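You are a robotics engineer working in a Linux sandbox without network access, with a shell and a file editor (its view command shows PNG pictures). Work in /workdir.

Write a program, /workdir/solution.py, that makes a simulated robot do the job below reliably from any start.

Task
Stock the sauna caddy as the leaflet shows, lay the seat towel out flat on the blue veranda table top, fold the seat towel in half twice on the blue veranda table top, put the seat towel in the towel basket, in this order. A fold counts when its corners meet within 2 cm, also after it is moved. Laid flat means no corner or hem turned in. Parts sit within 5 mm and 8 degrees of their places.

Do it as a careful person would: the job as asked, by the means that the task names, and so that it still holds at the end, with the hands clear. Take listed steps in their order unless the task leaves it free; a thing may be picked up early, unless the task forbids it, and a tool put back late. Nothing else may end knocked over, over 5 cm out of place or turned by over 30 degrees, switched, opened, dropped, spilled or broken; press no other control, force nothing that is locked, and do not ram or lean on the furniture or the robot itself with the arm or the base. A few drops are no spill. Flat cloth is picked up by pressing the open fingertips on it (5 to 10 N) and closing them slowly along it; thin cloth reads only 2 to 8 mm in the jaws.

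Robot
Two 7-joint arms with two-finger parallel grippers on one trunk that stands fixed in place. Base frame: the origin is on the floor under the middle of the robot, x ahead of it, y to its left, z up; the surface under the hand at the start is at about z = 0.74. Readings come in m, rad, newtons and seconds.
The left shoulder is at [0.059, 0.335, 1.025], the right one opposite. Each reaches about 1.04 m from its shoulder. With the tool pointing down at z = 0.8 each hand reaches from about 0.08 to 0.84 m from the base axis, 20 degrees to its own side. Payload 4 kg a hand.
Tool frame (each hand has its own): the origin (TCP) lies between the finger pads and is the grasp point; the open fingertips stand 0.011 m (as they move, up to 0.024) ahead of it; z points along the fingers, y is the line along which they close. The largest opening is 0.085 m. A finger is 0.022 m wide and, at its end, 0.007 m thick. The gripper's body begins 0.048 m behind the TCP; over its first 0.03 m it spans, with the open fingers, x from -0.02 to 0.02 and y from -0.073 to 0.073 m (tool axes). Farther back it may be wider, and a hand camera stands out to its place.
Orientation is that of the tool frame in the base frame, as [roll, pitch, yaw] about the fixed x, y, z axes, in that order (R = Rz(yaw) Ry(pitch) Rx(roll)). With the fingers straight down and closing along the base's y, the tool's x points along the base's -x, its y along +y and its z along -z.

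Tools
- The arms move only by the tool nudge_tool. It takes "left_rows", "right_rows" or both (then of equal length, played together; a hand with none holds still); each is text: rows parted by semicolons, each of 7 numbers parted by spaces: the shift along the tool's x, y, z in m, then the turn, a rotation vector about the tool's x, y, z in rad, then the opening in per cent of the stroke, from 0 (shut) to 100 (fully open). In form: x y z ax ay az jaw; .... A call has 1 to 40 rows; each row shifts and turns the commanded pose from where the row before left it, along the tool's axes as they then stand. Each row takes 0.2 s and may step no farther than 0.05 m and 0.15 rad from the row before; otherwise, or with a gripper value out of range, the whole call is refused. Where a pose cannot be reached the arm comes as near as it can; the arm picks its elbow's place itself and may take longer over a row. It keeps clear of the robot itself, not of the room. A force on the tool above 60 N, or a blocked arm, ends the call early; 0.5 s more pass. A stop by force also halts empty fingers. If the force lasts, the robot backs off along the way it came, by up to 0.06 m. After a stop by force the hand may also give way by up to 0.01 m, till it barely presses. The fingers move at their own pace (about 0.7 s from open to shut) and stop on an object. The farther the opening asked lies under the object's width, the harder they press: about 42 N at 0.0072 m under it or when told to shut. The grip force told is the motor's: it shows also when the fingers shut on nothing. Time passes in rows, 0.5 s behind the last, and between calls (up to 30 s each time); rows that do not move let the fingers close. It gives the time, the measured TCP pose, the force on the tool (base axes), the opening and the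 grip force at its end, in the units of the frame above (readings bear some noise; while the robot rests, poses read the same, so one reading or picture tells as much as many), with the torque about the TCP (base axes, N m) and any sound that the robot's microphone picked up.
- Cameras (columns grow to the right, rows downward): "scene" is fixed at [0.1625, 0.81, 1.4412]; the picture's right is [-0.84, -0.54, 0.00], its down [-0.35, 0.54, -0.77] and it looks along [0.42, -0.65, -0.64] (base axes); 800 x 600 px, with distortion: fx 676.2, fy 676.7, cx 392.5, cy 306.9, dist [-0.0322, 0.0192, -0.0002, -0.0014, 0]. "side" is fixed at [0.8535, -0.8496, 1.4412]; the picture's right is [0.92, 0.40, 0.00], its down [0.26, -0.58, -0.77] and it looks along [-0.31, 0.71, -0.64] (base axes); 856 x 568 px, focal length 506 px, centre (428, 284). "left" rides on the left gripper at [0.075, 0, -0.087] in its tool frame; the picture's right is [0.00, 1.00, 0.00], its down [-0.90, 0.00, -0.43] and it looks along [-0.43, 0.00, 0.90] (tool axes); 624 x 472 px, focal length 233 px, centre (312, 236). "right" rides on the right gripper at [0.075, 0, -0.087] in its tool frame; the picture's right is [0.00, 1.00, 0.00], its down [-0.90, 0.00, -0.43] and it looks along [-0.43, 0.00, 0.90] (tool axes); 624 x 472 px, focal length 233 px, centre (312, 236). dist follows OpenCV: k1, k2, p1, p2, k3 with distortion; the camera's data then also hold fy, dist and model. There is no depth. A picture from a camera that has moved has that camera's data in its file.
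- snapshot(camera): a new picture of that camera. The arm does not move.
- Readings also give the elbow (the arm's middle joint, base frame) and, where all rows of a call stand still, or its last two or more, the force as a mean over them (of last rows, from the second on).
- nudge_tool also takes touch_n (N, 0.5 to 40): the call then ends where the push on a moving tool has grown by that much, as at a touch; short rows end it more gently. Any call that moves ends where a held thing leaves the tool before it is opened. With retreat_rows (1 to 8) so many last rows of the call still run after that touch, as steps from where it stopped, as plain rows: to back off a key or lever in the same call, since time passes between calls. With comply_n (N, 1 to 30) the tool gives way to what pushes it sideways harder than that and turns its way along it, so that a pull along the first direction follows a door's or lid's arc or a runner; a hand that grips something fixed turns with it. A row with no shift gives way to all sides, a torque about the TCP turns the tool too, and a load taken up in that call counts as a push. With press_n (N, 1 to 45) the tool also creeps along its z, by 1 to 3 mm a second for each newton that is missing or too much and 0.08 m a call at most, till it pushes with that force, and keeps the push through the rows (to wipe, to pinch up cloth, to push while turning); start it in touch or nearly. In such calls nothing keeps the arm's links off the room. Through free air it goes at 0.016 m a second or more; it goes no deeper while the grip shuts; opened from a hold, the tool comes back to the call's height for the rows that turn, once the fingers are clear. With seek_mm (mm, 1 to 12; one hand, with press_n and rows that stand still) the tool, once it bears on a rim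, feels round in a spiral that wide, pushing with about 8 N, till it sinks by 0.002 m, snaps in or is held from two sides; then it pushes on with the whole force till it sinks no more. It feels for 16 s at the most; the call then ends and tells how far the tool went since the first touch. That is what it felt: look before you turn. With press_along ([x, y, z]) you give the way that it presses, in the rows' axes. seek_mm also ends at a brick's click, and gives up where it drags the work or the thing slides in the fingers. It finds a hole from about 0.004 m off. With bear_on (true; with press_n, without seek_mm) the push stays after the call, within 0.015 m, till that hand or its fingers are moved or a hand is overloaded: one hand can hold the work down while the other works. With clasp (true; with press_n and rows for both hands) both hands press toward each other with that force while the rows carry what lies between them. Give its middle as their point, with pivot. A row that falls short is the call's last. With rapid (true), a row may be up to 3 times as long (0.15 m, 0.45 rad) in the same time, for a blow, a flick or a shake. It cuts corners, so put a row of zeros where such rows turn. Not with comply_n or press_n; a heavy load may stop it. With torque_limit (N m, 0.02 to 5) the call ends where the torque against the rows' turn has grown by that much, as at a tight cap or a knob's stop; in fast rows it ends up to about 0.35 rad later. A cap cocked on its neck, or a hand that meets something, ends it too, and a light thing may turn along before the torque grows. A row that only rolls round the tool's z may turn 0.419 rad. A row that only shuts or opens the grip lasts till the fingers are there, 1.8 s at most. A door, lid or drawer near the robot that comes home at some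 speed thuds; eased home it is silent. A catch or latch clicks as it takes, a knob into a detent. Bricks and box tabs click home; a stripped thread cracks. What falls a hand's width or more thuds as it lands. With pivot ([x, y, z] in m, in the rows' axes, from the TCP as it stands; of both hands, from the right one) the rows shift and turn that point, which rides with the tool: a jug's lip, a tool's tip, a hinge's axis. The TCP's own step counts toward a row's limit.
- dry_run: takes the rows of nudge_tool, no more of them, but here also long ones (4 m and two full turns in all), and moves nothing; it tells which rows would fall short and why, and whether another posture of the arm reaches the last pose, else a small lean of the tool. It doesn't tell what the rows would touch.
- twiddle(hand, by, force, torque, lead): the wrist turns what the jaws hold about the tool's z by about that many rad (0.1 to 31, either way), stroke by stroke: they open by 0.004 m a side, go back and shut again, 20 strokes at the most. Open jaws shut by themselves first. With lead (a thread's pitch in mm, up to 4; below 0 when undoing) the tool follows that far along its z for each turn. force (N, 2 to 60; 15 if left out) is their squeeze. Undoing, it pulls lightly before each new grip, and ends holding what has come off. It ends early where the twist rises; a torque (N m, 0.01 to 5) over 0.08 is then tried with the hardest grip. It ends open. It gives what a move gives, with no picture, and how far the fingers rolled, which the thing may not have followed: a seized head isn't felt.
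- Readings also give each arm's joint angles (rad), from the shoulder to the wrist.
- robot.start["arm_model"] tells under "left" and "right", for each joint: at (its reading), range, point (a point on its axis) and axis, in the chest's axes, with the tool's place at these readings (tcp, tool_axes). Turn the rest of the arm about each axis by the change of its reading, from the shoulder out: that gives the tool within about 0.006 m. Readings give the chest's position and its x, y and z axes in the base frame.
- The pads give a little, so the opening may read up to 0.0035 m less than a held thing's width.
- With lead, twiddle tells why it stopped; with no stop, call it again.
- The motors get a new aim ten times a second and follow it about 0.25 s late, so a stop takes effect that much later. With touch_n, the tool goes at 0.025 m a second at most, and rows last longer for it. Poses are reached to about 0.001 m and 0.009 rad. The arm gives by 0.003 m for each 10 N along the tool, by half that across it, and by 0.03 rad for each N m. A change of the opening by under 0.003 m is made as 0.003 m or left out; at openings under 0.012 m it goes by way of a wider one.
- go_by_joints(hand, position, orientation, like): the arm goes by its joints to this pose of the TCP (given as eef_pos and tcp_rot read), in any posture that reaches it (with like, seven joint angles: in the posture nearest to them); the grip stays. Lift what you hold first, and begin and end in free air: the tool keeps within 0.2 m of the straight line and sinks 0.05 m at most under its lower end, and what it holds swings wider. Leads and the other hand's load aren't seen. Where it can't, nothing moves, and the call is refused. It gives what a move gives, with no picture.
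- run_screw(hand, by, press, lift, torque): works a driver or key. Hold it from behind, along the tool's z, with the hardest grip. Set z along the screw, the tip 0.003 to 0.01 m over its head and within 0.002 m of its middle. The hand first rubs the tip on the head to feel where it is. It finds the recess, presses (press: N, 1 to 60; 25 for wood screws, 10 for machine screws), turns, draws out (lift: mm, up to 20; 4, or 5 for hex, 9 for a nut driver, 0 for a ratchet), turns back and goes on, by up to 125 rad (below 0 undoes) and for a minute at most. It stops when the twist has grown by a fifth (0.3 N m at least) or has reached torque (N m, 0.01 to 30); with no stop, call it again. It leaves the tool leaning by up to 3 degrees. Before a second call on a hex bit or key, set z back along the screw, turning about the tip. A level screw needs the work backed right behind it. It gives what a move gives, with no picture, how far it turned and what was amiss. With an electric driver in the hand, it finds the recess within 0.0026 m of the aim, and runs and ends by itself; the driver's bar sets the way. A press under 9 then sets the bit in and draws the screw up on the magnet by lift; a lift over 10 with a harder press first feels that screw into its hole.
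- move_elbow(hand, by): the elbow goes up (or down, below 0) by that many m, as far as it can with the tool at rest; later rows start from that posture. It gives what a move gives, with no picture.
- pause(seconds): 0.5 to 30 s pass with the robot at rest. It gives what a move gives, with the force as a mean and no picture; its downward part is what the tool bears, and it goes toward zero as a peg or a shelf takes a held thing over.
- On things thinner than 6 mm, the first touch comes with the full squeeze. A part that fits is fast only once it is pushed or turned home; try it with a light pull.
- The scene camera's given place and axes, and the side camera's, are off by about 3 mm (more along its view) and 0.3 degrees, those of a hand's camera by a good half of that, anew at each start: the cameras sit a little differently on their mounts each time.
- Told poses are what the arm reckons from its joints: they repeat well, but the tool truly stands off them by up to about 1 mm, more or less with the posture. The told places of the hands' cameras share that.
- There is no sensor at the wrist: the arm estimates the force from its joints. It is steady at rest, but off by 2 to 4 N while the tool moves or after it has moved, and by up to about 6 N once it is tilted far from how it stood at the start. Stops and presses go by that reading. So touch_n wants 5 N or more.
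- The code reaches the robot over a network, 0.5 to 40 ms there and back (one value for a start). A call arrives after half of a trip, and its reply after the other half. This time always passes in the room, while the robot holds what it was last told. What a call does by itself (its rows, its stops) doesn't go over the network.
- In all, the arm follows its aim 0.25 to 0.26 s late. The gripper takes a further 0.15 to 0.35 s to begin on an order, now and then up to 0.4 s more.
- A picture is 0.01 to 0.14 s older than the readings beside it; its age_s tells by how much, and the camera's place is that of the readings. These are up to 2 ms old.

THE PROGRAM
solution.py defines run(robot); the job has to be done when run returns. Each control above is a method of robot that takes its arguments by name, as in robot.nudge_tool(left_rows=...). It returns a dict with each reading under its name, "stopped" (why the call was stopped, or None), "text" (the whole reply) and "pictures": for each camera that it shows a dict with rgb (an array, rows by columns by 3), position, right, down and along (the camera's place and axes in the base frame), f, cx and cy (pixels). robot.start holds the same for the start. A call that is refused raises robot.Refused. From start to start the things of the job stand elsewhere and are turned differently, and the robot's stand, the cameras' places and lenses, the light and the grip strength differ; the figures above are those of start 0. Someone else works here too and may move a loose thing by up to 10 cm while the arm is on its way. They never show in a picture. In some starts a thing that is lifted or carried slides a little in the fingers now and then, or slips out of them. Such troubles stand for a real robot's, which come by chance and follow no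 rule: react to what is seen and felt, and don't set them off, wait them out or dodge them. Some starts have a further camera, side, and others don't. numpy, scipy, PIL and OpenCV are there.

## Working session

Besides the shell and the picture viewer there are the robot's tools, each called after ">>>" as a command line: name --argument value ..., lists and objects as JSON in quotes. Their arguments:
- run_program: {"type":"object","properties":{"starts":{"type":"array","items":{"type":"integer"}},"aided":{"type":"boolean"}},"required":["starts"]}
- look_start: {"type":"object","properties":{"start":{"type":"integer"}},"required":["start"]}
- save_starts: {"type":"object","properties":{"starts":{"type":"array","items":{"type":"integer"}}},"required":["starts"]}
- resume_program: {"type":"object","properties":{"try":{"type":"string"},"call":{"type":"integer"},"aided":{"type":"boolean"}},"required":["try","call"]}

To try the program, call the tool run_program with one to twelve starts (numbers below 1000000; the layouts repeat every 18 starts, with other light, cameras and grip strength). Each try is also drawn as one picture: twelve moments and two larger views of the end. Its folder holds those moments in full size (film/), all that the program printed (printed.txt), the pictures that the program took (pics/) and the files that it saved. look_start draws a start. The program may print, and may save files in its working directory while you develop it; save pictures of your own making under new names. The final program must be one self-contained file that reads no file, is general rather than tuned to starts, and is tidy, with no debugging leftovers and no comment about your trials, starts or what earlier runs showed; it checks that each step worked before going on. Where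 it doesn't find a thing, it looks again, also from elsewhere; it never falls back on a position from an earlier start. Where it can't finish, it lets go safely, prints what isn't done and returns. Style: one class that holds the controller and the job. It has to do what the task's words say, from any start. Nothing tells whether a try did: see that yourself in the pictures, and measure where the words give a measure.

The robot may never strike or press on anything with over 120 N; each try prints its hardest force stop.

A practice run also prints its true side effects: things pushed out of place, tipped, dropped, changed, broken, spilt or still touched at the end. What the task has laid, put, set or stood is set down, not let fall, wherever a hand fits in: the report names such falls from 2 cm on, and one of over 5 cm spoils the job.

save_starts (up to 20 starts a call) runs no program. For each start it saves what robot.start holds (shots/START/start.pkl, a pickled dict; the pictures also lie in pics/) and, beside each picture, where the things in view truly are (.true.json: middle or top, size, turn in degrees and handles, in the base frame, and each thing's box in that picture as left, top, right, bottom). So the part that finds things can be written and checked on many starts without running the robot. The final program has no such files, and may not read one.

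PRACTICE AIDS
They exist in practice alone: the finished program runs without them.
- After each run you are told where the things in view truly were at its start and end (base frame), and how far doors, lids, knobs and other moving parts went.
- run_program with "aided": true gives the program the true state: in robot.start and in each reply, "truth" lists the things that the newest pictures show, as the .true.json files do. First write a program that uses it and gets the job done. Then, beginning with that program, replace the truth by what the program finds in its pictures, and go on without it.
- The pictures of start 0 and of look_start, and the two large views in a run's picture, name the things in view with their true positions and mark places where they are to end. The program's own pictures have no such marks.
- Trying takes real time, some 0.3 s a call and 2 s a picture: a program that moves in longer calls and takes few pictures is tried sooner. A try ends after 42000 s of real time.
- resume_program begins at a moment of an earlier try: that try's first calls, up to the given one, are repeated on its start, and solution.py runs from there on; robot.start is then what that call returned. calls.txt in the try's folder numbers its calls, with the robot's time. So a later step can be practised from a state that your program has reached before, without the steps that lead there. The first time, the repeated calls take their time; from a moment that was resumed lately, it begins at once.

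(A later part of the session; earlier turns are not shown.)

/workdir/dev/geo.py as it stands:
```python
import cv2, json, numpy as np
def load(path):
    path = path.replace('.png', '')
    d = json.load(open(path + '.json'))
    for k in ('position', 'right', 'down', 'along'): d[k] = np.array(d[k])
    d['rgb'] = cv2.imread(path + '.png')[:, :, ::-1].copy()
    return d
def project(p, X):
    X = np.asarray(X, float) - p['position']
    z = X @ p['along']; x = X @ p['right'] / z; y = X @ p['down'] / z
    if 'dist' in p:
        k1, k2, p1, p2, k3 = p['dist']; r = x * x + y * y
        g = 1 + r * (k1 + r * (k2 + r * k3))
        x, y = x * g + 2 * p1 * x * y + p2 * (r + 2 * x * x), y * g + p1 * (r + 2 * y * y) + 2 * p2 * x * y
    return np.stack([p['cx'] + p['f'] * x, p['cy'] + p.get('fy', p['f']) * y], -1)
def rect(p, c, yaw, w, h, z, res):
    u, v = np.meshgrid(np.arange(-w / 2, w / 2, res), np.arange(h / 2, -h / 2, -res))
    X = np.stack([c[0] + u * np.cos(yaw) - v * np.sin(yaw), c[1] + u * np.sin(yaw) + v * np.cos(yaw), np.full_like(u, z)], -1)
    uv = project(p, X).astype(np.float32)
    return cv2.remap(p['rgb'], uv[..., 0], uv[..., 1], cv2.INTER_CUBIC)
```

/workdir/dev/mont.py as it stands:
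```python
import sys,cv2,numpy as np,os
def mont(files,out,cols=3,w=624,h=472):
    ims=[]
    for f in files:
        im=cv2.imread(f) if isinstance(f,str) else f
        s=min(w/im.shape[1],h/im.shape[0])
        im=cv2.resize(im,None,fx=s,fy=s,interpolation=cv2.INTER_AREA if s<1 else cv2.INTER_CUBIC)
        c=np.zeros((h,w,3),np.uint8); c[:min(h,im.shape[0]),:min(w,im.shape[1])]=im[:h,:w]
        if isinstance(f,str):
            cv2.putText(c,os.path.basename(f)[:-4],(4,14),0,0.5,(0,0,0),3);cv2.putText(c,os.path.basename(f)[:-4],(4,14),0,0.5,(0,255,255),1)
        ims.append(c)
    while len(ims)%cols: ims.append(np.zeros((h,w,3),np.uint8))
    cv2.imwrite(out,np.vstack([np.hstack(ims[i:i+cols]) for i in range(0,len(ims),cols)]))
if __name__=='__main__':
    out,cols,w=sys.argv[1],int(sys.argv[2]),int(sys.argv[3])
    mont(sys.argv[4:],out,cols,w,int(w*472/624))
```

```bash
cd /workdir; sed -n 1520,1800p dev/core.py; cat dev/whole.py; cat dev/j2.py; cat dev/up.py; cat dev/rd.py; cat dev/edl.py
```

```text
        corners, strayed = fit_sheet(cloth)
        sides = np.linalg.norm(np.roll(corners, -1, 0) - corners, axis=1)
        first = int(sides[0] + sides[2] < sides[1] + sides[3])
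        errors = np.roll(sides, -first) - np.tile(size, 2)
        self.note("sheet", np.round(errors * 1000), "stray", round(strayed * 1000, 1), "area", round(cloth.area / np.prod(size), 3))
        return np.roll(corners, -first, 0) if strayed < stray and np.abs(errors).max() < misfit else None

    def choose_lay(self, cloth, corners):
        """The kind of lay that best mends a towel which lies nearly flat.

        A lay opens what is turned up at the trailing hem; what is tucked under has to pass over the table's edge."""
        near, far = (cdist(edge, cloth.outline).min(1).max() > FLAT for edge in edges(corners, heading(0.0)))
        length, width = (np.linalg.norm(np.diff(edges(corners, heading(angle)), axis=1), axis=-1).min() for angle in (0.0, np.pi / 2))
        if self.last_lay == "flip" and (far or width < TOWEL[1] - 0.01):
            return "near"
        if length < TOWEL[0] - 0.012:
            return "flip" if self.last_lay == "side" and width > TOWEL[1] - 0.01 and not near else "far" if self.last_lay == "side" else "side"
        if self.last_lay != "far" and (near or not far and self.last_lay != "near"):
            return "far"
        return "near" if self.last_lay == "far" and width < TOWEL[1] - 0.01 else "flip"

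    def spread(self, cloth, turn, wish):
        """Open the towel further: by a hem where one shows, if possible with the kind of lay wished for, otherwise by its tips."""
        options = []
        for hem in find_hems(cloth) if self.stalled < 3 else []:
            far = leftward(hem.line[-1] - hem.line[0])[0] < 0
            for kind in ["side"] if hem.drop == TOWEL[0] else ["far"] if far else ["near", "flip"]:
                liking = (kind == wish) + 0.15 * (kind == "far") - 0.1 * (kind == "flip") - 0.2 * (kind == self.last_lay)
                options.append((hem.merit + liking - 0.6 * self.balked.count(kind), hem, kind))
        options.sort(key=lambda option: -option[0])
        self.note("hems", wish, [(np.round(hem.line[[0, -1]], 3).tolist(), round(float(merit), 2), kind) for merit, hem, kind in options[:3]])
        if any(self.lay_by_hem(cloth, hem, kind) for _, hem, kind in options[:10]):
            self.stalled = self.stalled + 1 if cloth.area < 0.75 * np.prod(TOWEL) else 0
        else:
            self.stalled, self.last_lay = 0, None
            self.open_heap(cloth, turn)

    def lay_flat(self):
        """Open the towel out until it lies flat. Returns its corners, or None."""
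        smoothed, unseen = False, 0
        for turn in range(30):
            self.park(*SIDE)
            cloth = self.see_towel(self.site)
            unseen += cloth is None
            if unseen > 2 or self.state["t"] > PATIENCE:
                break
            corners = self.lies_as(cloth, TOWEL, 0.07, 0.05)
            lack = 1.0 if corners is None else cdist(corners, cloth.outline).min(1).max()
            if not smoothed and 0.006 < lack < 0.045 and self.lies_as(cloth, TOWEL, 0.045, 0.014) is not None:
                self.note("STEP smooth", lack)
                self.smooth(cloth, corners, 0.006)
                smoothed = True
            elif lack < FLAT and self.lies_as(cloth, TOWEL, FLAT + 0.001, 0.012) is not None:
                self.inspect("flat")
                return corners
            elif cloth is not None:
                self.spread(cloth, turn, None if corners is None else self.choose_lay(cloth, corners))
                smoothed = False
        return None

    # ---- folding and stowing ----

    def slide(self, steps):
        """Rest the fingertips on the towel and slide it along through the hands' poses in some steps. Returns whether they arrived."""
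        if not self.move({hand: [pose._replace(z=pose.z + 0.02)] for hand, pose in steps[0].items()}, rest=1):
            return False
        paths = {}
        for hand, pose in steps[0].items():
            self.go(hand, pose._replace(z=pose.z - 0.01), touch_n=5)
            level = self.tool(hand)[0][2] - pose.z - 0.002
            self.note("level", hand, round(level + 0.002, 4))
            paths[hand] = [step[hand]._replace(z=step[hand].z + level) for step in steps]
        return self.move(paths, pace=0.025, rest=1, stroking=True)

    def scoop(self, corners, layers):
        """Pull the towel's near edge out over the table's, lift it from below and take all its layers by their faces.

        Returns where the corners lay once they had been pulled along, or None if a hand has not got every layer."""
        self.note("seen", np.round(1000 * corners).tolist())
        near, margin = edges(corners, heading(0.0))[0], 0.03 if layers == 1 else 0.021
        start = hold_between(*raised([inset(near, -margin), inset(near, margin)], 0.0))
        play = 0.06 + max(0.0, 0.5 * (self.front - NEAREST))
        corners = within(np.r_[start[:2], start.angle], corners)

        def hands(edge, inside, lift, gap, tilt):
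            hold = shifted(edge, (inside + gap / 2 * np.sqrt(1 - tilt ** 2)) * forward(edge))
            return self.hands_at(hold._replace(lift=max(lift, layers * LAYER - max(tilt, 0.0) * gap), tilt=tilt), gap)

        self.twist = {"left": 0.0, "right": -np.pi} if layers == 1 else {"left": np.pi, "right": -2 * np.pi}
        if not self.approach(shifted(start, (0.02, 0.0)), 0.06):
            return self.park(*SIDE)
        for spare in STAGGER * (layers + np.array([-1, 1, 3])):
            brink = start._replace(x=self.front - OVERHANG - spare, y=np.clip(start.y, -play, play), angle=np.pi / 2)
            if not self.slide([hands(Hold(*step), -0.012, 0.0, 0.06, -0.04) for step in np.linspace(start, brink, 6)]):
                break
            self.true_corners("pulled")
            self.peek(*SIDE)
            steps = [hands(brink, inside + spare * (inside > 0.002), lift * (1 + spare / 0.04) if lift < 0 else lift, *rest)
                     for inside, lift, *rest in SCOOP]
            self.move({hand: [late[hand]._replace(gap=step[hand].gap) for late, step in zip(steps, steps[1:])] for hand in SIDE},
                      rest=2, stroking=True)
            self.note("scooped", [self.width(hand) for hand in SIDE], self.state["stopped"])
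            self.true_corners("scooped")
            self.peek(*SIDE)
            if self.grips(*SIDE) and min(map(self.width, SIDE)) > SQUEEZED[layers]:
                self.hold = shifted(brink, (SCOOP[-1, 0] + spare, 0.0), SCOOP[-1, 1])._replace(tilt=SCOOP[-1, 3])
                self.lip = LIP + spare
                return placed(np.r_[brink[:2], brink.angle], corners)
            self.move({hand: [hands(brink, inside + spare * (inside > 0.01), *rest)[hand] for inside, *rest in UNSCOOP] for hand in SIDE},
                      rest=1, stroking=True)
            start = brink
        return self.park(*SIDE)

    def let_down(self, way, *hands):
        """Let a scooped edge go, hand after hand, and tip it over along a way. The corners keep their place if theirs is the last."""
        holds = [shifted(self.hold, ahead * way, rise) for ahead, rise in LEAVE]
        for hand in hands:
            poses = [self.hands_at(hold, 0.022)[hand] for hold in holds]
            self.go(hand, poses[0], rest=3)
            self.go(hand, *poses[1:], pace=0.012)
            self.true_corners("let " + hand)
        self.hold = holds[-1]
        self.carry(self.hold._replace(lift=0.15, tilt=0.0), gap=0.022)
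        self.peek(*SIDE)
        self.park(*SIDE)

    def swung(self, flap, past, high):
        """The hold of a flap whose edge is some share of its free length past the crease and over the table."""
        tips = (flap.near + flap.far) / 2 + past * flap.free[:, None] * unit(flap.far - flap.near)
        hold = hold_between(*raised(tips, 0.009 + flap.layers * LAYER + high * flap.free.mean()))
        return hold._replace(span=flap.span, splay=0.3, cant=high * (flap.free[0] - flap.free[1]))

    def swing_over(self, flap):
        """Swing a flap over till its crease forms; if that is not in the middle, swing back and try with another length.

        Returns the flap as it was last seen, or None if the hands were stopped."""
        steps, z = UPSWING, TABLE + flap.layers * LAYER
        for tries_left in (2, 1, 0):
            if not self.carry(*(self.swung(flap, *step) for step in steps), pace=0.03, rest=2):
                return None
            far, creases = [], []
            for hand, corner, middle in zip(SIDE, flap.far, (flap.near + flap.far) / 2):
                view, aside = self.look(hand), np.array([0.0, SIDE[hand]])
                far.append(sight_corner(view, corner, aside, z))
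                creases.append(sight_edge(view, middle, heading(np.pi), aside, z + 0.0016 * flap.layers))
            slip = far - flap.far
            slip[:, 1] = (slip[:, 1].mean() if flap.layers == 1 else slip[0, 1]) - 0.002  # a folded side stands too high to be sighted
            spare = (np.subtract(far, creases) - (flap.far - flap.near) / 2)[:, 0] - BULGE[flap.layers]
            self.true_corners("over")
            self.note("slip", np.round(1000 * slip).tolist(), "spare", np.round(1000 * spare, 1), "free", np.round(1000 * flap.free))
            flap = flap._replace(near=flap.near + slip * (1, 0), far=flap.far + slip)
            if not tries_left or abs(spare.mean()) + np.ptp(spare) / 4 < 0.007:
                return flap
            flap, steps = flap._replace(free=flap.free + np.clip(spare + 0.4 * spare.mean(), -0.03, 0.02)), UPSWING[5:2:-1] + UPSWING[2:]

    def fold(self, corners, layers, size):
        """Bring the near edge, drawn taut, over onto the far one. Returns the corners of the folded towel, or None."""
        self.note("STEP fold", layers)
        corners = self.scoop(corners, layers)
        if corners is None:
            return None
        near, far = edges(corners, heading(0.0))[:, ::-1]
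        free = np.linalg.norm(far - near, axis=1) / 2 - self.lip - 3 * STAGGER * (layers - 1)
        self.note("aim", np.round(1000 * corners).tolist(), np.round(self.hold, 4))
        flap = self.swing_over(Flap(near, far, free, 1.05 * self.hold.span, layers))
        if flap is None:
            return self.abandon()
        for lean in (1.0, 0.75, 0.5, 0.25, 0.0):
            end = self.swung(flap, DOWNSWING[-1][0], 0.0)._replace(tilt=-0.55 * lean, splay=0.15 + 0.15 * lean)
            if all(self.fits(hand, pose) for hand, pose in self.hands_at(shifted(end, (LEAVE[2][0], 0.0), LEAVE[2][1]), 0.022).items()):
                break
        holds = [self.swung(flap, past, high)._replace(tilt=(0.9 - 2 * high) * end.tilt, splay=end.splay) for past, high in DOWNSWING]
        if not self.carry(*holds, end, pace=0.02, rest=1):
            return self.abandon()
        held = self.grips(*SIDE)
        self.note("lean", lean, [self.width(hand) for hand in SIDE], np.round(self.hold, 4))
        self.true_corners("down")
        self.peek(*SIDE)
        self.let_down(forward(end), "right", "left")
        cloth = self.see_towel((near + 3 * far).mean(0) / 4, 1.05)
        self.inspect("half" if layers == 1 else "quarter")
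        return self.lies_as(cloth, size, 0.02, 0.024) if held else None

    def fold_once(self, corners):
        return self.fold(corners, 1, HALF)

    def fold_again(self, corners):
        """Turn the halved towel so that an end faces the robot, and fold that end over."""
        middle = edges(corners, heading(0.0)).mean(0)
        start = hold_between(*raised([inset(middle, -0.07), inset(middle, 0.07)], LAYER))
        play = 0.035 + 0.6 * (self.front - NEAREST)
        spots = np.array([(self.front + HALF[0] / 2 + 0.01, share * play) for share in (0, -0.5, 0.5, -1, 1)])
        spare = self.room(spots[:, None] + spaced(SQUARE * HALF, 0.005))[..., 1:] - (0.07, 0.15, 0.04)
        spot = spots[np.minimum(spare.min((1, 2)), 0).argmax()]
        holds = [shifted(start, (spot - start[:2]) * (share, share ** 2))._replace(angle=start.angle + share * (np.pi - start.angle))
                 for share in np.linspace(0, 1, 12)]
        self.note("STEP turn", holds[-1].y)
        if self.approach(start, STROKE) and self.slide([self.hands_at(hold, STROKE) for hold in holds]):
            self.hold = holds[-1]
            self.carry(self.hold._replace(lift=0.1), READY, gap=STROKE)
        self.park(*SIDE)
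        corners = self.lies_as(self.see_towel(spot - (0.04, 0.0)), HALF, 0.035, 0.035)
        self.inspect("half")
        return None if corners is None else self.fold(squared(corners, 1, HALF), 2, QUARTER)

    def spin_to(self, start, end, turn):
        """Slide the twice folded towel by its middle to a place, turning it on the way. Returns its corners, or None."""
        path = [self.leaning("right", start + share * (end - start), 2 * LAYER, share ** 2 * turn - max(turn, 0) - 0.3, STROKE)
                for share in np.linspace(0, 1, 8)]
        if self.go("right", path[0]._replace(z=path[0].z + 0.1)):
            self.slide([{"right": pose} for pose in path])
        self.rise("right", 0.88)
        cloth = self.see_towel(end, 1.0, "right")
        self.inspect("moved")
        return self.lies_as(cloth, QUARTER, 0.022, 0.028)

    def stow(self, corners):
        """Take the folded towel by the end where its corners meet and lay it in the basket. Returns whether it lies there."""
        self.note("STEP stow")
        self.park(*SIDE)
        self.follow_basket()
        near, far = edges(corners, heading(0.0))[:, 1]
        corners = self.spin_to(corners.mean(0), np.array([self.front + 0.15, 0.0]), -np.pi - bearing(far - near))
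        if corners is None or self.scoop(squared(corners, 0, QUARTER), 4) is None:
            return False
        length, grip = QUARTER[0] - self.lip - 0.008, self.hold
        rises = [shifted(grip, (ahead * length, 0.0), high * length) for ahead, high in ((0.05, 0.15), (0.25, 0.5), (0.6, 0.9), (0.8, 1.3))]
        holds = [Hold(*placed(self.basket, (QUARTER[0] / 2 + 0.008 - gone * length, 0.0)), 0.018 + high * length,
                      self.basket[2] + np.pi / 2, grip.span, tilt) for gone, high, tilt in DESCENT]
        if not (self.carry(*rises, holds[0], pace=0.025, rest=3) and self.grips(*SIDE)):
            return self.abandon()
        self.true_corners("hung")
        self.peek(*SIDE)
        if not self.carry(*holds[1:], pace=0.02, rest=1):
            return self.abandon()
        self.true_corners("down")
        self.peek(*SIDE)
        self.let_down(-0.55 * forward(self.hold), "left", "right")
        cloth = self.see_towel(self.basket[:2], 1.0, "right")
        self.inspect("stowed")
        folded = self.lies_as(cloth, QUARTER, 0.03, 0.04) is not None
        self.note("inside", cloth and np.round(1000 * np.percentile(within(self.basket, cloth.outline), (0, 100), axis=0)).tolist())
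        return folded and bool(np.all(np.abs(within(self.basket, cloth.outline)) < np.add(BASKET[:2], 0.02) / 2))

    # ---- the whole job ----

    def tend_towel(self):
        """Lay the towel flat, fold it twice and stow it; after a step that went wrong, begin again by laying it flat."""
        for _ in range(6):
            self.done = 1
            corners = self.lay_flat()
            if corners is None:
                return
            for fold in (self.fold_once, self.fold_again):
                if corners is not None:
                    self.done += 1
                    corners = fold(corners)
            if corners is not None:
                self.done += 1
                if self.stow(corners):
                    self.done += 1
                    return

    def work(self):
        """Do the job, leave the hands clear, and say what is not done."""
        try:
            self.home("right")
            self.done = int(self.stock_caddy())
            self.note("STOCKED", self.done)
            self.park("left")
            if self.done and self.find_site():
                self.tend_towel()
            self.park(*SIDE)
        except self.robot.Refused as refusal:
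            print("The robot refused a move:", refusal)
        if self.done < len(STEPS):
            print("Not done:", "; ".join(STEPS[self.done:]))


def run(robot):
    SaunaJob(robot).work()
"""whole job with logs"""
from ex import *
import os
class W(R):
    LIMIT = 4200; INS = 0.03; PIN0 = 0.05; SPLAY = 0.3; LOW = 0.009
    STOPS = ()
    def stepwise(s, paths, **k):
        cuts = [0, *s.STOPS, 99]
        for a, b in zip(cuts, cuts[1:]):
            s.move({h: p[a:b] for h, p in paths.items()}, **k)
            if b < 99: s.true_corners('step %d' % b); s.note([(s.width(h), s.state[h + '_ft_force']) for h in paths]); s.peek(*paths)
    def inspect(s, tag):
        c = s.true_corners(tag)
        if tag != 'flat':
            d = cdist(c, c) + np.eye(4)
            s.note('==', tag, spread(c) if tag != 'half' else np.sort(np.round(1000 * d.min(1)))[::2])
        s.note('AT', tag, s.robot.n)
def main(j):
    j.work(); j.note('DONE', j.done)
run = guard(main, W)
"""steps from a resumed state"""
from whole import *
def main(j):
    k = counter(); v = VARIANTS[k % len(VARIANTS)]
    j.restore(v['FROM']); j.__dict__.update(v); j.note('VAR', v); corners = None
    for step in v['DO'].split():
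        if corners is None and step != 'flat':
            j.park(*SIDE); cloth = j.see_towel(j.site)
            corners = j.lies_as(cloth, dict(again=HALF, stow=QUARTER).get(step, TOWEL), 0.06, 0.06)
        if step in ('flip', 'far', 'near', 'side'): j.spread(cloth, 0, step); corners = None
        if step == 'smooth': j.smooth(cloth, corners, 0.0); corners = None
        if step == 'look': corners = None
        if step in ('flat', 'once', 'again'):
            corners = j.lay_flat() if step == 'flat' else getattr(j, 'fold_' + step)(corners)
            if corners is None: return
        if step == 'stow': j.note('STOWED', j.stow(corners))
VARIANTS = eval(open('/workdir/dev/variants.txt').read())
run = guard(main, W)
"""resume in the caddy stage"""
from whole import *
import core
def main(j):
    run, stocked = eval(open('/workdir/dev/variants.txt').read())[counter()]
    log = open(f'/workdir/runs/{run}/log.txt').read(); f = lambda t: np.array(t.split(), float)
    m = re.findall(r'calibrated \[(.*?)\] \S+ \[(.*?)\]', log)[-1]
    j.caddy = f(m[0]); j.mount['left'] = f(m[1]) / 1000; j.stocked = list(PARTS[:stocked])
    for h in SIDE: j.goal[h] = j.goal[h]._replace(yaw=j.wrist_yaw(h, j.goal[h], j.goal[h].yaw)[0])
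    stock = j.stock
    def once(part):
        if len(j.stocked) > 1 or j.robot.n > 110: raise TimeoutError
        return stock(part)
    j.stock = once; j.stock_caddy()
run = guard(main, W)
"""reading runs"""
import sys, glob, pickle, os
sys.path.insert(0, '/workdir/dev')
from core import *
import geo
from mont import mont
np.set_printoptions(suppress=True, linewidth=200, precision=4)
class _R: pass
def job(cls=SaunaJob):
    r = _R(); r.start = pickle.load(open('/workdir/shots/0/start.pkl', 'rb')); return cls(r)
class Run:
    def __init__(s, d, cls=SaunaJob):
        s.d = d if os.path.isdir(d) else glob.glob('/workdir/runs/' + d)[0]
        s.meta = pickle.load(open(s.d + '/views.pkl', 'rb'))
        s.files = [f for f in sorted(glob.glob(s.d + '/pics/*.png'), key=lambda f: int(os.path.basename(f).split('_')[0])) if not os.path.basename(f).startswith('000') and ('left' in f[-10:] or 'right' in f[-10:])]
        s.files = s.files[len(s.files) - len(s.meta):]
        s.j = job(cls)
    def view(s, i):
        m = s.meta[i]; s.j.mount[m['hand']] = m['mount']
        v = s.j.make_view(m['hand'], geo.load(s.files[i]), m['tool'], m['gap']); v['meta'] = m
        return v
    def bgr(s, i):
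        im = cv2.imread(s.files[i]); cv2.putText(im, f'v{i}', (4, 460), 0, 0.8, (0, 255, 255), 2); return im
if __name__ == '__main__':
    r = Run(sys.argv[1]); cols = int(sys.argv[2]); w = int(sys.argv[3]); idx = []
    for a in sys.argv[4:]:
        idx += list(range(int(a.split(':')[0]), min(len(r.meta), int(a.split(':')[1])))) if ':' in a else [int(a)]
    mont([r.bgr(i) for i in idx], '/workdir/v/a.png', cols, w, int(w * 472 / 624))
s=open('/workdir/dev/core.py').read()
def rep(a,b,n=1):
    global s
    assert s.count(a)>=1,a
    assert n is None or s.count(a)==n,(a,s.count(a))
    s=s.replace(a,b)
def cut(a,b,new):
    global s
    i=s.index(a); j=s.index(b,i); s=s[:i]+new+s[j:]
def save():
    compile(s,'core','exec'); open('/workdir/dev/core.py','w').write(s)
```

```bash
cd /workdir; grep -n "SETBACK\|lying\|shut\|hover" runs/141_start99/log.txt | tail -30; echo; grep -n "SETBACK\|lying\|shut\|hover" runs/141_start101/log.txt | tail -36; cat dev/ex.py | head -120
```

```text
37:[57 v20 t134 r160] shut 0.0504 19.3
42:[69 v24 t148 r175] hover second can [ 0.697  0.012  0.812  1.571 -0.2    0.     0.069] [ 0.8 -1.2  0. ] 0.52
43:[72 v24 t154 r178] shut 0.0508 19.2
48:[84 v28 t171 r196] hover green bottle [0.686 0.256 0.799 2.356 0.    0.    0.05 ] [0.8 0.8 0. ] 0.41
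49:[87 v28 t177 r201] shut 0.0336 23.5
54:[99 v32 t191 r216] hover brown bottle [0.524 0.252 0.799 1.963 0.    0.    0.05 ] [1.  0.8 0. ] 0.44
55:[102 v32 t198 r221] shut 0.0336 23.6
60:[114 v36 t213 r237] hover balm pot [0.612 0.246 0.788 1.963 0.    0.    0.058] [0.3 0.  0. ] 0.55
61:[117 v36 t219 r242] shut 0.0404 19.0
66:[129 v40 t233 r257] hover grey bottle [0.479 0.152 0.799 2.356 0.    0.    0.05 ] [0.8 0.3 0. ] 0.43
67:[132 v40 t239 r261] shut 0.0336 22.5
72:[144 v44 t252 r276] hover soap [0.387 0.032 0.783 2.356 0.    0.    0.062] [0.5 0.1 0. ] 0.71
73:[147 v44 t258 r280] shut 0.0448 22.4
78:[159 v48 t272 r296] hover brush [0.582 0.158 0.783 2.356 0.    0.    0.064] [0.6 0.8 0. ] 0.51
79:[162 v48 t279 r301] shut 0.0468 19.5
81:[164 v48 t281 r303] SETBACK brush
83:[176 v53 t300 r332] lying brush 0.007239912606294145 [ 0.5048 -0.277 ] 2.7052741228718347
84:[176 v53 t300 r332] SETBACK brush
86:[187 v58 t326 r365] lying brush 0.030615435807332583 [ 0.3993 -0.2942] 4.77638898038469
87:[187 v58 t326 r365] SETBACK brush
89:[198 v63 t351 r397] lying brush 0.02463291904242066 [ 0.399  -0.2835] 1.4486370614359172
90:[198 v63 t351 r397] SETBACK brush
92:[209 v68 t379 r434] lying brush 0.006969105574820741 [ 0.4853 -0.2797] 5.905026041820607
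93:[209 v68 t379 r434] SETBACK brush
95:[220 v73 t408 r473] lying brush 0.03599338010712109 [ 0.4098 -0.3055] 3.013592653589793
96:[220 v73 t408 r473] SETBACK brush
98:[231 v78 t438 r513] lying brush 0.039559285161415554 [ 0.633 -0.275] 1.5707963267948966
99:[231 v78 t438 r513] SETBACK brush
101:[242 v83 t469 r555] lying brush 0.007009146793583988 [ 0.472  -0.2833] 1.5707963267948966
102:[242 v83 t469 r555] SETBACK brush

25:[40 v14 t84 r108] hover first can [ 0.642 -0.002  0.81   0.524  0.     0.     0.069] [-1.   0.3  0. ] 0.54
26:[43 v14 t89 r112] shut 0.0504 18.8
31:[55 v18 t104 r128] hover second can [0.59  0.212 0.81  0.785 0.    0.    0.069] [0.3 0.3 0. ] 0.51
32:[58 v18 t110 r132] shut 0.0508 19.3
35:[61 v18 t114 r136] SETBACK second can
43:[73 v23 t128 r168] lying second can 0.10204063824979734 [0.5033 0.2483] 2.5772741228718345
44:[75 v24 t148 r181] lying close 0.11999705159871431 [0.5038 0.2483] 2.5452741228718345
46:[79 v24 t161 r189] shut 0.052 22.4
47:[88 v24 t181 r204] shut 0.0508 19.6
56:[107 v30 t229 r251] hover second can [0.367 0.264 0.81  0.524 0.    0.    0.069] [-0.5  0.   0. ] 0.5
57:[110 v30 t235 r255] shut 0.0508 18.9
62:[122 v34 t248 r270] hover green bottle [0.454 0.054 0.799 1.178 0.    0.    0.05 ] [0.5 0.3 0. ] 0.47
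63:[125 v34 t254 r276] shut 0.0332 23.3
68:[137 v38 t268 r292] hover brown bottle [0.456 0.226 0.799 2.094 0.    0.    0.05 ] [-0.7  0.3  0. ] 0.4
69:[140 v38 t274 r296] shut 0.0336 26.2
74:[152 v42 t288 r314] hover balm pot [0.298 0.191 0.788 0.785 0.    0.    0.058] [0.3 0.3 0. ] 0.55
75:[155 v42 t294 r318] shut 0.0416 23.4
80:[167 v46 t307 r333] hover grey bottle [0.582 0.138 0.799 0.785 0.    0.    0.05 ] [0.8 0.3 0. ] 0.51
81:[170 v46 t314 r338] shut 0.0332 23.0
86:[182 v50 t327 r354] hover soap [0.363 0.019 0.783 0.785 0.    0.    0.062] [0.5 0.1 0. ] 0.7
87:[185 v50 t334 r359] shut 0.0448 22.2
92:[197 v54 t348 r375] hover brush [0.481 0.18  0.783 0.785 0.    0.    0.064] [0.3 2.  0. ] 0.45
93:[200 v54 t354 r379] shut 0.0472 23.2
96:[203 v54 t359 r384] SETBACK brush
98:[215 v59 t372 r407] lying brush 0.033981552007964676 [ 0.455  -0.3035] 7.731822368615504
99:[215 v59 t372 r407] SETBACK brush
101:[226 v64 t395 r443] lying brush 0.03657224800685668 [ 0.4725 -0.309 ] 9.1746186954104
102:[226 v64 t395 r443] SETBACK brush
104:[237 v69 t426 r485] lying brush 0.02075165151987486 [ 0.4748 -0.2947] 8.988459430051421
105:[237 v69 t426 r485] SETBACK brush
107:[248 v74 t456 r526] lying brush 0.030141799988721005 [ 0.4558 -0.3038] 7.667822368615504
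108:[248 v74 t456 r526] SETBACK brush
110:[259 v79 t487 r566] lying brush 0.02353845358382627 [ 0.4768 -0.293 ] 8.988459430051421
111:[259 v79 t487 r566] SETBACK brush
113:[270 v84 t518 r605] lying brush 0.027758845693361234 [ 0.467  -0.3035] 8.988459430051421
114:[270 v84 t518 r605] SETBACK brush
from res import *
def counter():
    import fcntl
    with open('/workdir/dev/count.txt', 'r+') as f:
        fcntl.flock(f, fcntl.LOCK_EX); k = int(f.read()); f.seek(0); f.truncate(); f.write(str(k + 1)); f.flush()
    return k
def squeeze(j, poses, final, depth=0.0035, drift=(0.0, 0.0), touch=True):
    """press and close to a final gap"""
    closing = {}
    for hand, pose in poses.items():
        if touch: j.go(hand, pose._replace(z=pose.z - 0.008), touch_n=6)
        level = j.tool(hand)[0][2] - depth if touch else pose.z
        gaps = np.linspace(pose.gap, final, 2 + int((pose.gap - final) / 0.0055))
        sag = np.array([tip_reach(g) for g in gaps]); levels = level + 0.85 * np.r_[0, sag[:-1] - sag[0]]
        shut = np.r_[0, pose.gap - gaps[:-1]]
        closing[hand] = [pose._replace(x=pose.x + 0.001 * (k % 2) + drift[0] * d, y=pose.y + drift[1] * d, z=z, gap=gap) for k, (z, gap, d) in enumerate(zip(levels, gaps, shut))]
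    j.move(closing, rest=3)
    j.note('squeeze', round(final, 3), [(j.width(h), j.state[h + '_ft_force'][2]) for h in poses])
    return {h: p[-1] for h, p in closing.items()}
def ease(j, last, top=0.02):
    j.move({h: [p._replace(z=p.z + rise) for rise in np.geomspace(0.0015, top, 9)] for h, p in last.items()}, rest=1)
    j.note('eased', [j.width(h) for h in last])
def pressed(j, poses, final, force=7, drift=0.0):
    """touch, then close under a steady push"""
    for hand, pose in poses.items(): j.go(hand, pose._replace(z=pose.z - 0.008), touch_n=6)
    gap = next(iter(poses.values())).gap
    gaps = np.r_[np.linspace(gap, final, 2 + int((gap - final) / 0.007)), final, final]
    j.state = j.robot.nudge_tool(**{h + '_rows': '; '.join(f'{0.001 * (-1) ** k} 0 0 0 0 0 {100 * g / STROKE:.1f}' for k, g in enumerate(gaps)) for h in poses}, press_n=force)
    j.note('pressed', final, [(j.width(h), j.state[h + '_ft_force'][2]) for h in poses])
    for h in poses: j.resync(h); j.goal[h] = j.goal[h]._replace(gap=final)
    return {h: j.goal[h] for h in poses}
def leaned(j, hold, gap, lean):
    """hands at a hold, leaning toward -y about the fingertips"""
    out = {}
    for h, p in j.hands_at(hold, gap).items():
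        q = p._replace(roll=lean * np.sign(np.cos(p.yaw))); shift = tip_reach(gap) * (tool_axes(p)[:, 2] - tool_axes(q)[:, 2])
        out[h] = Pose(*(q[:3] + shift + (gap / 2 + 0.007) * abs(np.sin(lean)) * UP), *q[3:])
    return out
def along(j, steps, **k):
    P = [leaned(j, *s) for s in steps]; j.hold = steps[-1][0]
    return j.move({h: [p[h] for p in P] for h in SIDE}, **k)
def tilted_at(j, hold, gap, tilt):
    """hands at a hold with the fingers pointing a little along the horizontal vector tilt (its length is the angle)"""
    out = {}
    for h, p in j.hands_at(hold, gap).items():
        a = np.linalg.norm(tilt); axes = Rotation.from_rotvec(np.cross(-UP, raised(tilt, 0.0))).as_matrix() @ tool_axes(p)
        yaw, pitch, roll = Rotation.from_matrix(axes * [-1, 1, -1]).as_euler('ZYX')
        low = lambda A: np.abs(A[2, :2]) @ (0.011, gap / 2 + 0.007)
        shift = tip_reach(gap) * (tool_axes(p)[:, 2] - axes[:, 2]) + (low(axes) - low(tool_axes(p))) * UP
        out[h] = Pose(*(p[:3] + shift), p.yaw + wrap(yaw - p.yaw), -pitch, roll, gap)
    return out
def path(j, steps, **k):
    P = [tilted_at(j, *s) for s in steps]; j.hold = steps[-1][0]
    return j.move({h: [p[h] for p in P] for h in SIDE}, **k)
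def spread(c):
    return int(1000 * cdist(c, c).max())
def quarter(j, tag):
    corners = j.lies_as(j.see_towel(j.site, 1.0), np.array(TOWEL) / 2, 0.06, 0.07); j.note('==', tag, spread(j.true_corners(tag))); return corners
def edge_pinch(j, a, b, inward, d, tilt, inset=0.014, beyond=0.012, depth=0.0035):
    """a: right end, b: left end"""
    way = unit(b - a); gap = d + beyond; mid = (d - beyond) / 2 * inward
    grip = hold_between(*raised([b - inset * way + mid, a + inset * way + mid], 0.0))
    j.note('twist', j.choose_twist([grip], gap), j.twist)
    def pinch(poses, press=True):
        tilted = tilted_at(j, grip, gap, tilt * inward)
        j.move({h: [p._replace(z=p.z + 0.02)] for h, p in tilted.items()}); j.peek('right')
        last = squeeze(j, tilted, d / 2, depth, drift=inward / 2); j.peek('right')
        last = squeeze(j, last, 0.0, drift=inward / 2, touch=False); j.true_corners('p2')
        ease(j, last); j.peek(*SIDE)
        return True
    j.pinch = pinch
    j.pinch_pair(grip, gap)
    j.hold = shifted(j.hold, gap / 2 * inward)
def tip_pose(j, hand, place, lift, yaw, gap, tilt):
    """fingertips' middle over place, lowest point at lift, fingers pointing along the horizontal vector tilt"""
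    up = tool_axes(Pose(0, 0, 0, yaw)); axes = Rotation.from_rotvec(np.cross(-UP, raised(np.array(tilt, float), 0.0))).as_matrix() @ up
    y, pitch, roll = Rotation.from_matrix(axes * [-1, 1, -1]).as_euler('ZYX')
    tips = raised(place, TABLE + lift + np.abs(axes[2, :2]) @ (0.011, gap / 2 + 0.007))
    return Pose(*(tips - tip_reach(gap) * axes[:, 2]), yaw + wrap(y - yaw), -pitch, roll, gap)
def sides(j):
    c = j.lies_as(j.see_towel(j.site, 1.05), (TOWEL[1], TOWEL[0] / 2), 0.03, 0.04); j.true_corners('half')
    return [sorted(side, key=lambda p: p[0]) for side in np.split(c[np.argsort(c[:, 1])], 2)]
def line(ends, depth, lift, inset=0.016):
    way = unit(ends[1] - ends[0]); off = depth * leftward(way)
    return hold_between(*raised([ends[0] + inset * way + off, ends[1] - inset * way + off], lift))
```

```bash
cd /workdir; python3 dev/rd.py '141_start99' 3 520 49:54 
```

```text
(no output)
```

View /workdir/v/a.png

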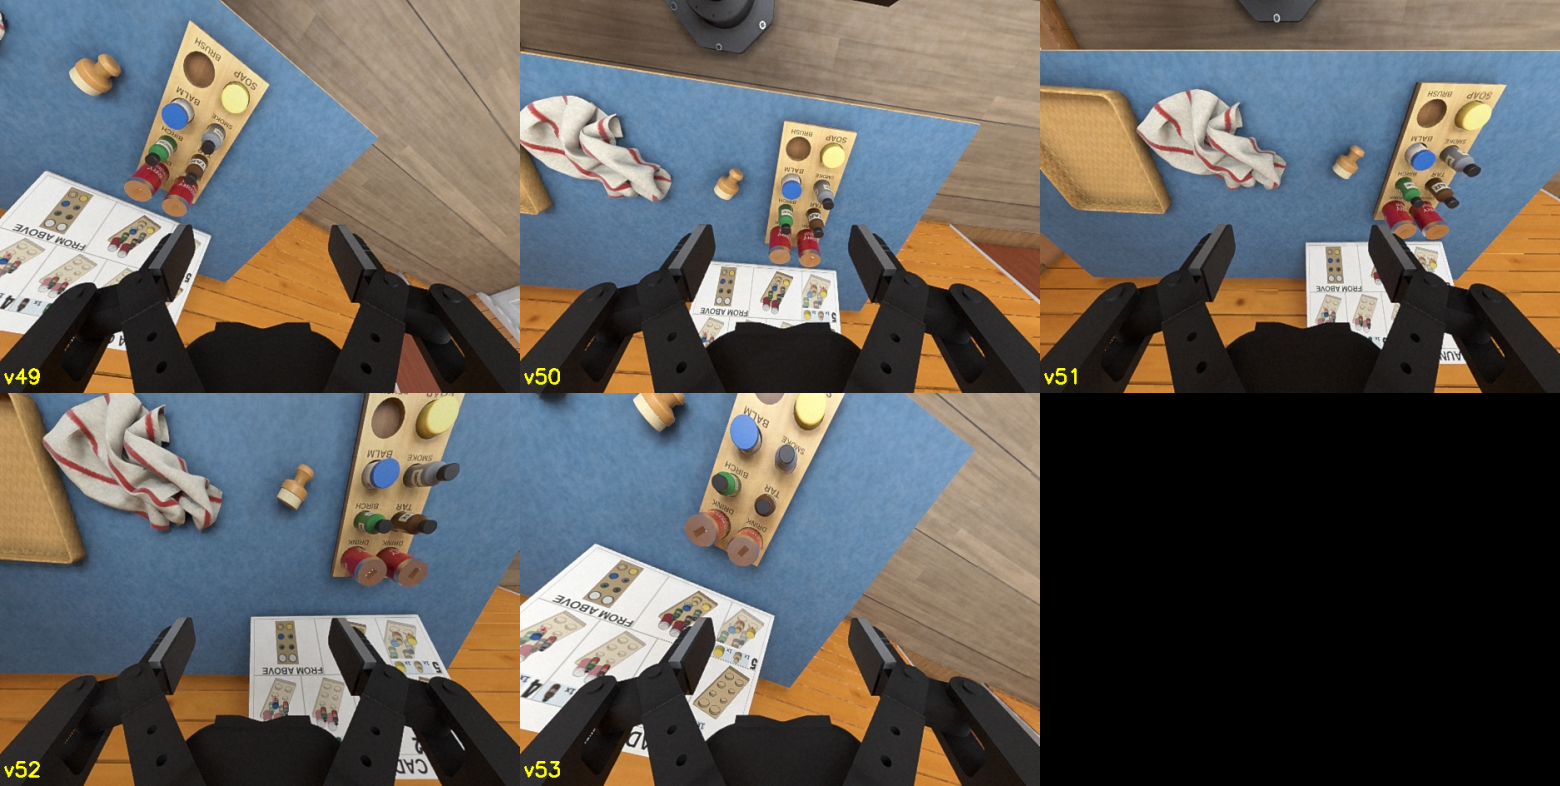

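```bash
cd /workdir; cat dev/res.py; ls runs/141_start99; sed -n 160,168p runs/141_start99/calls.txt | cut -c1-300; ls dev
```

```text
"""set a job up for a resumed try"""
from devjob import *
import re
class R(Dev):
    DEPTH=0.002; INSET=0.012; GAP=0.04; ROUNDS=6; FOLD_GAP=0.04
    def restore(s, run):
        log = open(f'/workdir/runs/{run}/log.txt').read(); f = lambda t: np.array(t.split(), float)
        m = re.findall(r'calibrated \[(.*?)\] \S+ \[(.*?)\]', log)[-1]
        s.caddy = f(m[0]); s.mount['left'] = f(m[1]) / 1000
        s.leaflet = f(re.findall(r'leaflet \[(.*?)\]', log)[-1]); s.basket = f(re.findall(r'basket \[(.*?)\]', log)[-1])
        s.front = float(re.findall(r'front ([\d.]+)', log)[-1]); s.site = f(re.findall(r'site \[(.*?)\]', log)[-1])
        s.stocked = list(PARTS)
        s.note('calibrated', s.caddy, 1, s.mount['left'] * 1000); s.note('leaflet', s.leaflet); s.note('front', s.front, 'basket', s.basket); s.note('site', s.site); s.note('STOCKED')
        for h in SIDE:
            s.goal[h] = s.goal[h]._replace(yaw=s.wrist_yaw(h, s.goal[h], s.goal[h].yaw)[0])
    def truth(s):
        return (s.things('seat towel') or [None])[0]
    def tell(s, tag):
        t = s.truth()
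        if t: s.note('T', tag, 'open', t['lies_open'], 'top', t['top_z'], t['own_corners'])
    def true_corners(s, tag=None):
        s.robot.snapshot(camera='scene')
        c = np.array(s.truth()['own_corners'])
        if tag: s.note('C', tag, np.round((c - (0, 0, 0.741)) * 1000).astype(int).tolist(), s.truth()['top_z'])
        return c
    def peek(s, *hands):
        for h in hands: s.look(h)
    def side(s, place, way=(0.0, 1.0), hand='right', lean=0.55, lift=0.05):
        way = np.array(way); old = s.goal[hand]
        yaw = s.wrist_yaw(hand, place, bearing(way))[0]
        s.go(hand, s.leaning(hand, place, 0.13, yaw, STROKE), s.leaning(hand, place, lift, yaw, STROKE, lean * way), rest=2); s.look(hand)
        s.go(hand, s.leaning(hand, place, 0.13, yaw, STROKE))
    def scene(s):
        s.robot.snapshot(camera='scene')
def guard(fn, cls=R):
    def run(robot):
        j = cls(robot)
        try: fn(j)
        except Exception: j.note(traceback.format_exc())
        finally: j.save()
    return run
calls.txt
film
film.png
log.txt
pics
printed.txt
solution.py
views.pkl
160 273.1 s nudge_tool
161 277.1 s nudge_tool
162 278.7 s nudge_tool
163 279.9 s nudge_tool
164 281.0 s nudge_tool
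165 283.1 s nudge_tool
166 290.7 s go_by_joints
167 292.2 s nudge_tool
168 292.2 s snapshot
__pycache__
air.py
al.py
all.txt
av.py
both.py
build.py
built.py
by.py
c1.py
c2.py
cc.py
core.py
core_012.py
core_032.py
core_037.py
core_040.py
core_051.py
core_053.py
core_078.py
core_083.py
core_084.py
core_089.py
core_092.py
core_093.py
core_094.py
core_100.py
core_103.py
core_113.py
core_117.py
core_130.py
core_138.py
core_141.py
corn.py
count.txt
cp.py
cr.py
crop.py
cz.py
devjob.py
dr.py
e1.py
e_.py
edl.py
ex.py
f2.py
fake.py
fs.py
ft.py
geo.py
hp.py
hp2.py
hv.py
ir1.py
ir10.py
ir11.py
ir12.py
ir13.py
ir14.py
ir15.py
ir16.py
ir17.py
ir18.py
ir2.py
ir3.py
ir4.py
ir5.py
ir6.py
ir7.py
ir8.py
ir9.py
j1.py
j2.py
last.py
layouts.pkl
lays.py
lf.py
lg
lg.py
lib0.py
lv.py
ly.py
mb.py
mont.py
o2.py
part.py
pk.py
ps.py
pt.py
rd.py
res.py
rm.py
rounds.py
sc.py
sc2.py
sidev.py
sim
sl.py
sp.py
st.py
story.py
stp.py
stp2.py
sv.py
sw.py
t.py
t1.py
t10.py
t11.py
t12.py
t13.py
t14.py
t15.py
t16.py
t17.py
t18.py
t19.py
t2.py
t3.py
t4.py
t5.py
t6.py
t7.py
t8.py
t9.py
ti.py
top.py
tw1.py
tw2.py
tw3.py
up.py
variants.txt
whole.py
wv.py
zoom.py
```

```bash
cd /workdir; for d in runs/*; do if [ -f $d/log.txt ] && grep -q "hover first can" $d/log.txt; then n=$(grep -c SETBACK $d/log.txt); st=$(grep -c "STOCKED 1\|STOCKED True" $d/log.txt); if [ $n -gt 0 ]; then echo "$d setbacks=$n stocked=$st $(grep SETBACK $d/log.txt | head -2 | sed 's/.*SETBACK//' | tr '\n' ',') lying=$(grep -c 'lying close' $d/log.txt)"; fi; fi; done | tail -60; for d in runs/*; do if [ -f $d/log.txt ] && grep -q "hover first can" $d/log.txt; then echo $d; fi; done | wc -l
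```

```text
runs/009_start10 setbacks=1 stocked=1  brown bottle, lying=0
runs/009_start11 setbacks=2 stocked=1  first can, second can, lying=0
runs/009_start2 setbacks=1 stocked=1  first can, lying=0
runs/009_start3 setbacks=2 stocked=1  second can, second can, lying=0
runs/009_start4 setbacks=1 stocked=1  second can, lying=0
runs/009_start6 setbacks=10 stocked=0  green bottle, green bottle, lying=0
runs/009_start8 setbacks=1 stocked=1  brown bottle, lying=0
runs/009_start9 setbacks=10 stocked=0  first can, first can, lying=0
runs/011_start4 setbacks=1 stocked=1  second can, lying=0
runs/011_start6 setbacks=10 stocked=0  first can, second can, lying=0
runs/012_start17 setbacks=1 stocked=1  first can, lying=0
runs/056_start15 setbacks=1 stocked=1  grey bottle, lying=0
runs/084_start23 setbacks=1 stocked=1  first can, lying=0
runs/084_start27 setbacks=2 stocked=1  first can, balm pot, lying=0
runs/084_start32 setbacks=10 stocked=0  first can, green bottle, lying=0
runs/093_start40 setbacks=1 stocked=1  balm pot, lying=0
runs/093_start46 setbacks=1 stocked=1  soap, lying=0
runs/093_start51 setbacks=1 stocked=1  grey bottle, lying=0
runs/113_start68 setbacks=1 stocked=1  soap, lying=0
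runs/113_start71 setbacks=10 stocked=0  first can, second can, lying=0
runs/127_start74 setbacks=10 stocked=0  second can, second can, lying=0
runs/127_start83 setbacks=10 stocked=0  first can, first can, lying=0
runs/141_start101 setbacks=9 stocked=0  first can, second can, lying=1
runs/141_start105 setbacks=1 stocked=1  second can, lying=0
runs/141_start90 setbacks=2 stocked=1  first can, first can, lying=0
runs/141_start99 setbacks=10 stocked=0  first can, first can, lying=0
115
```

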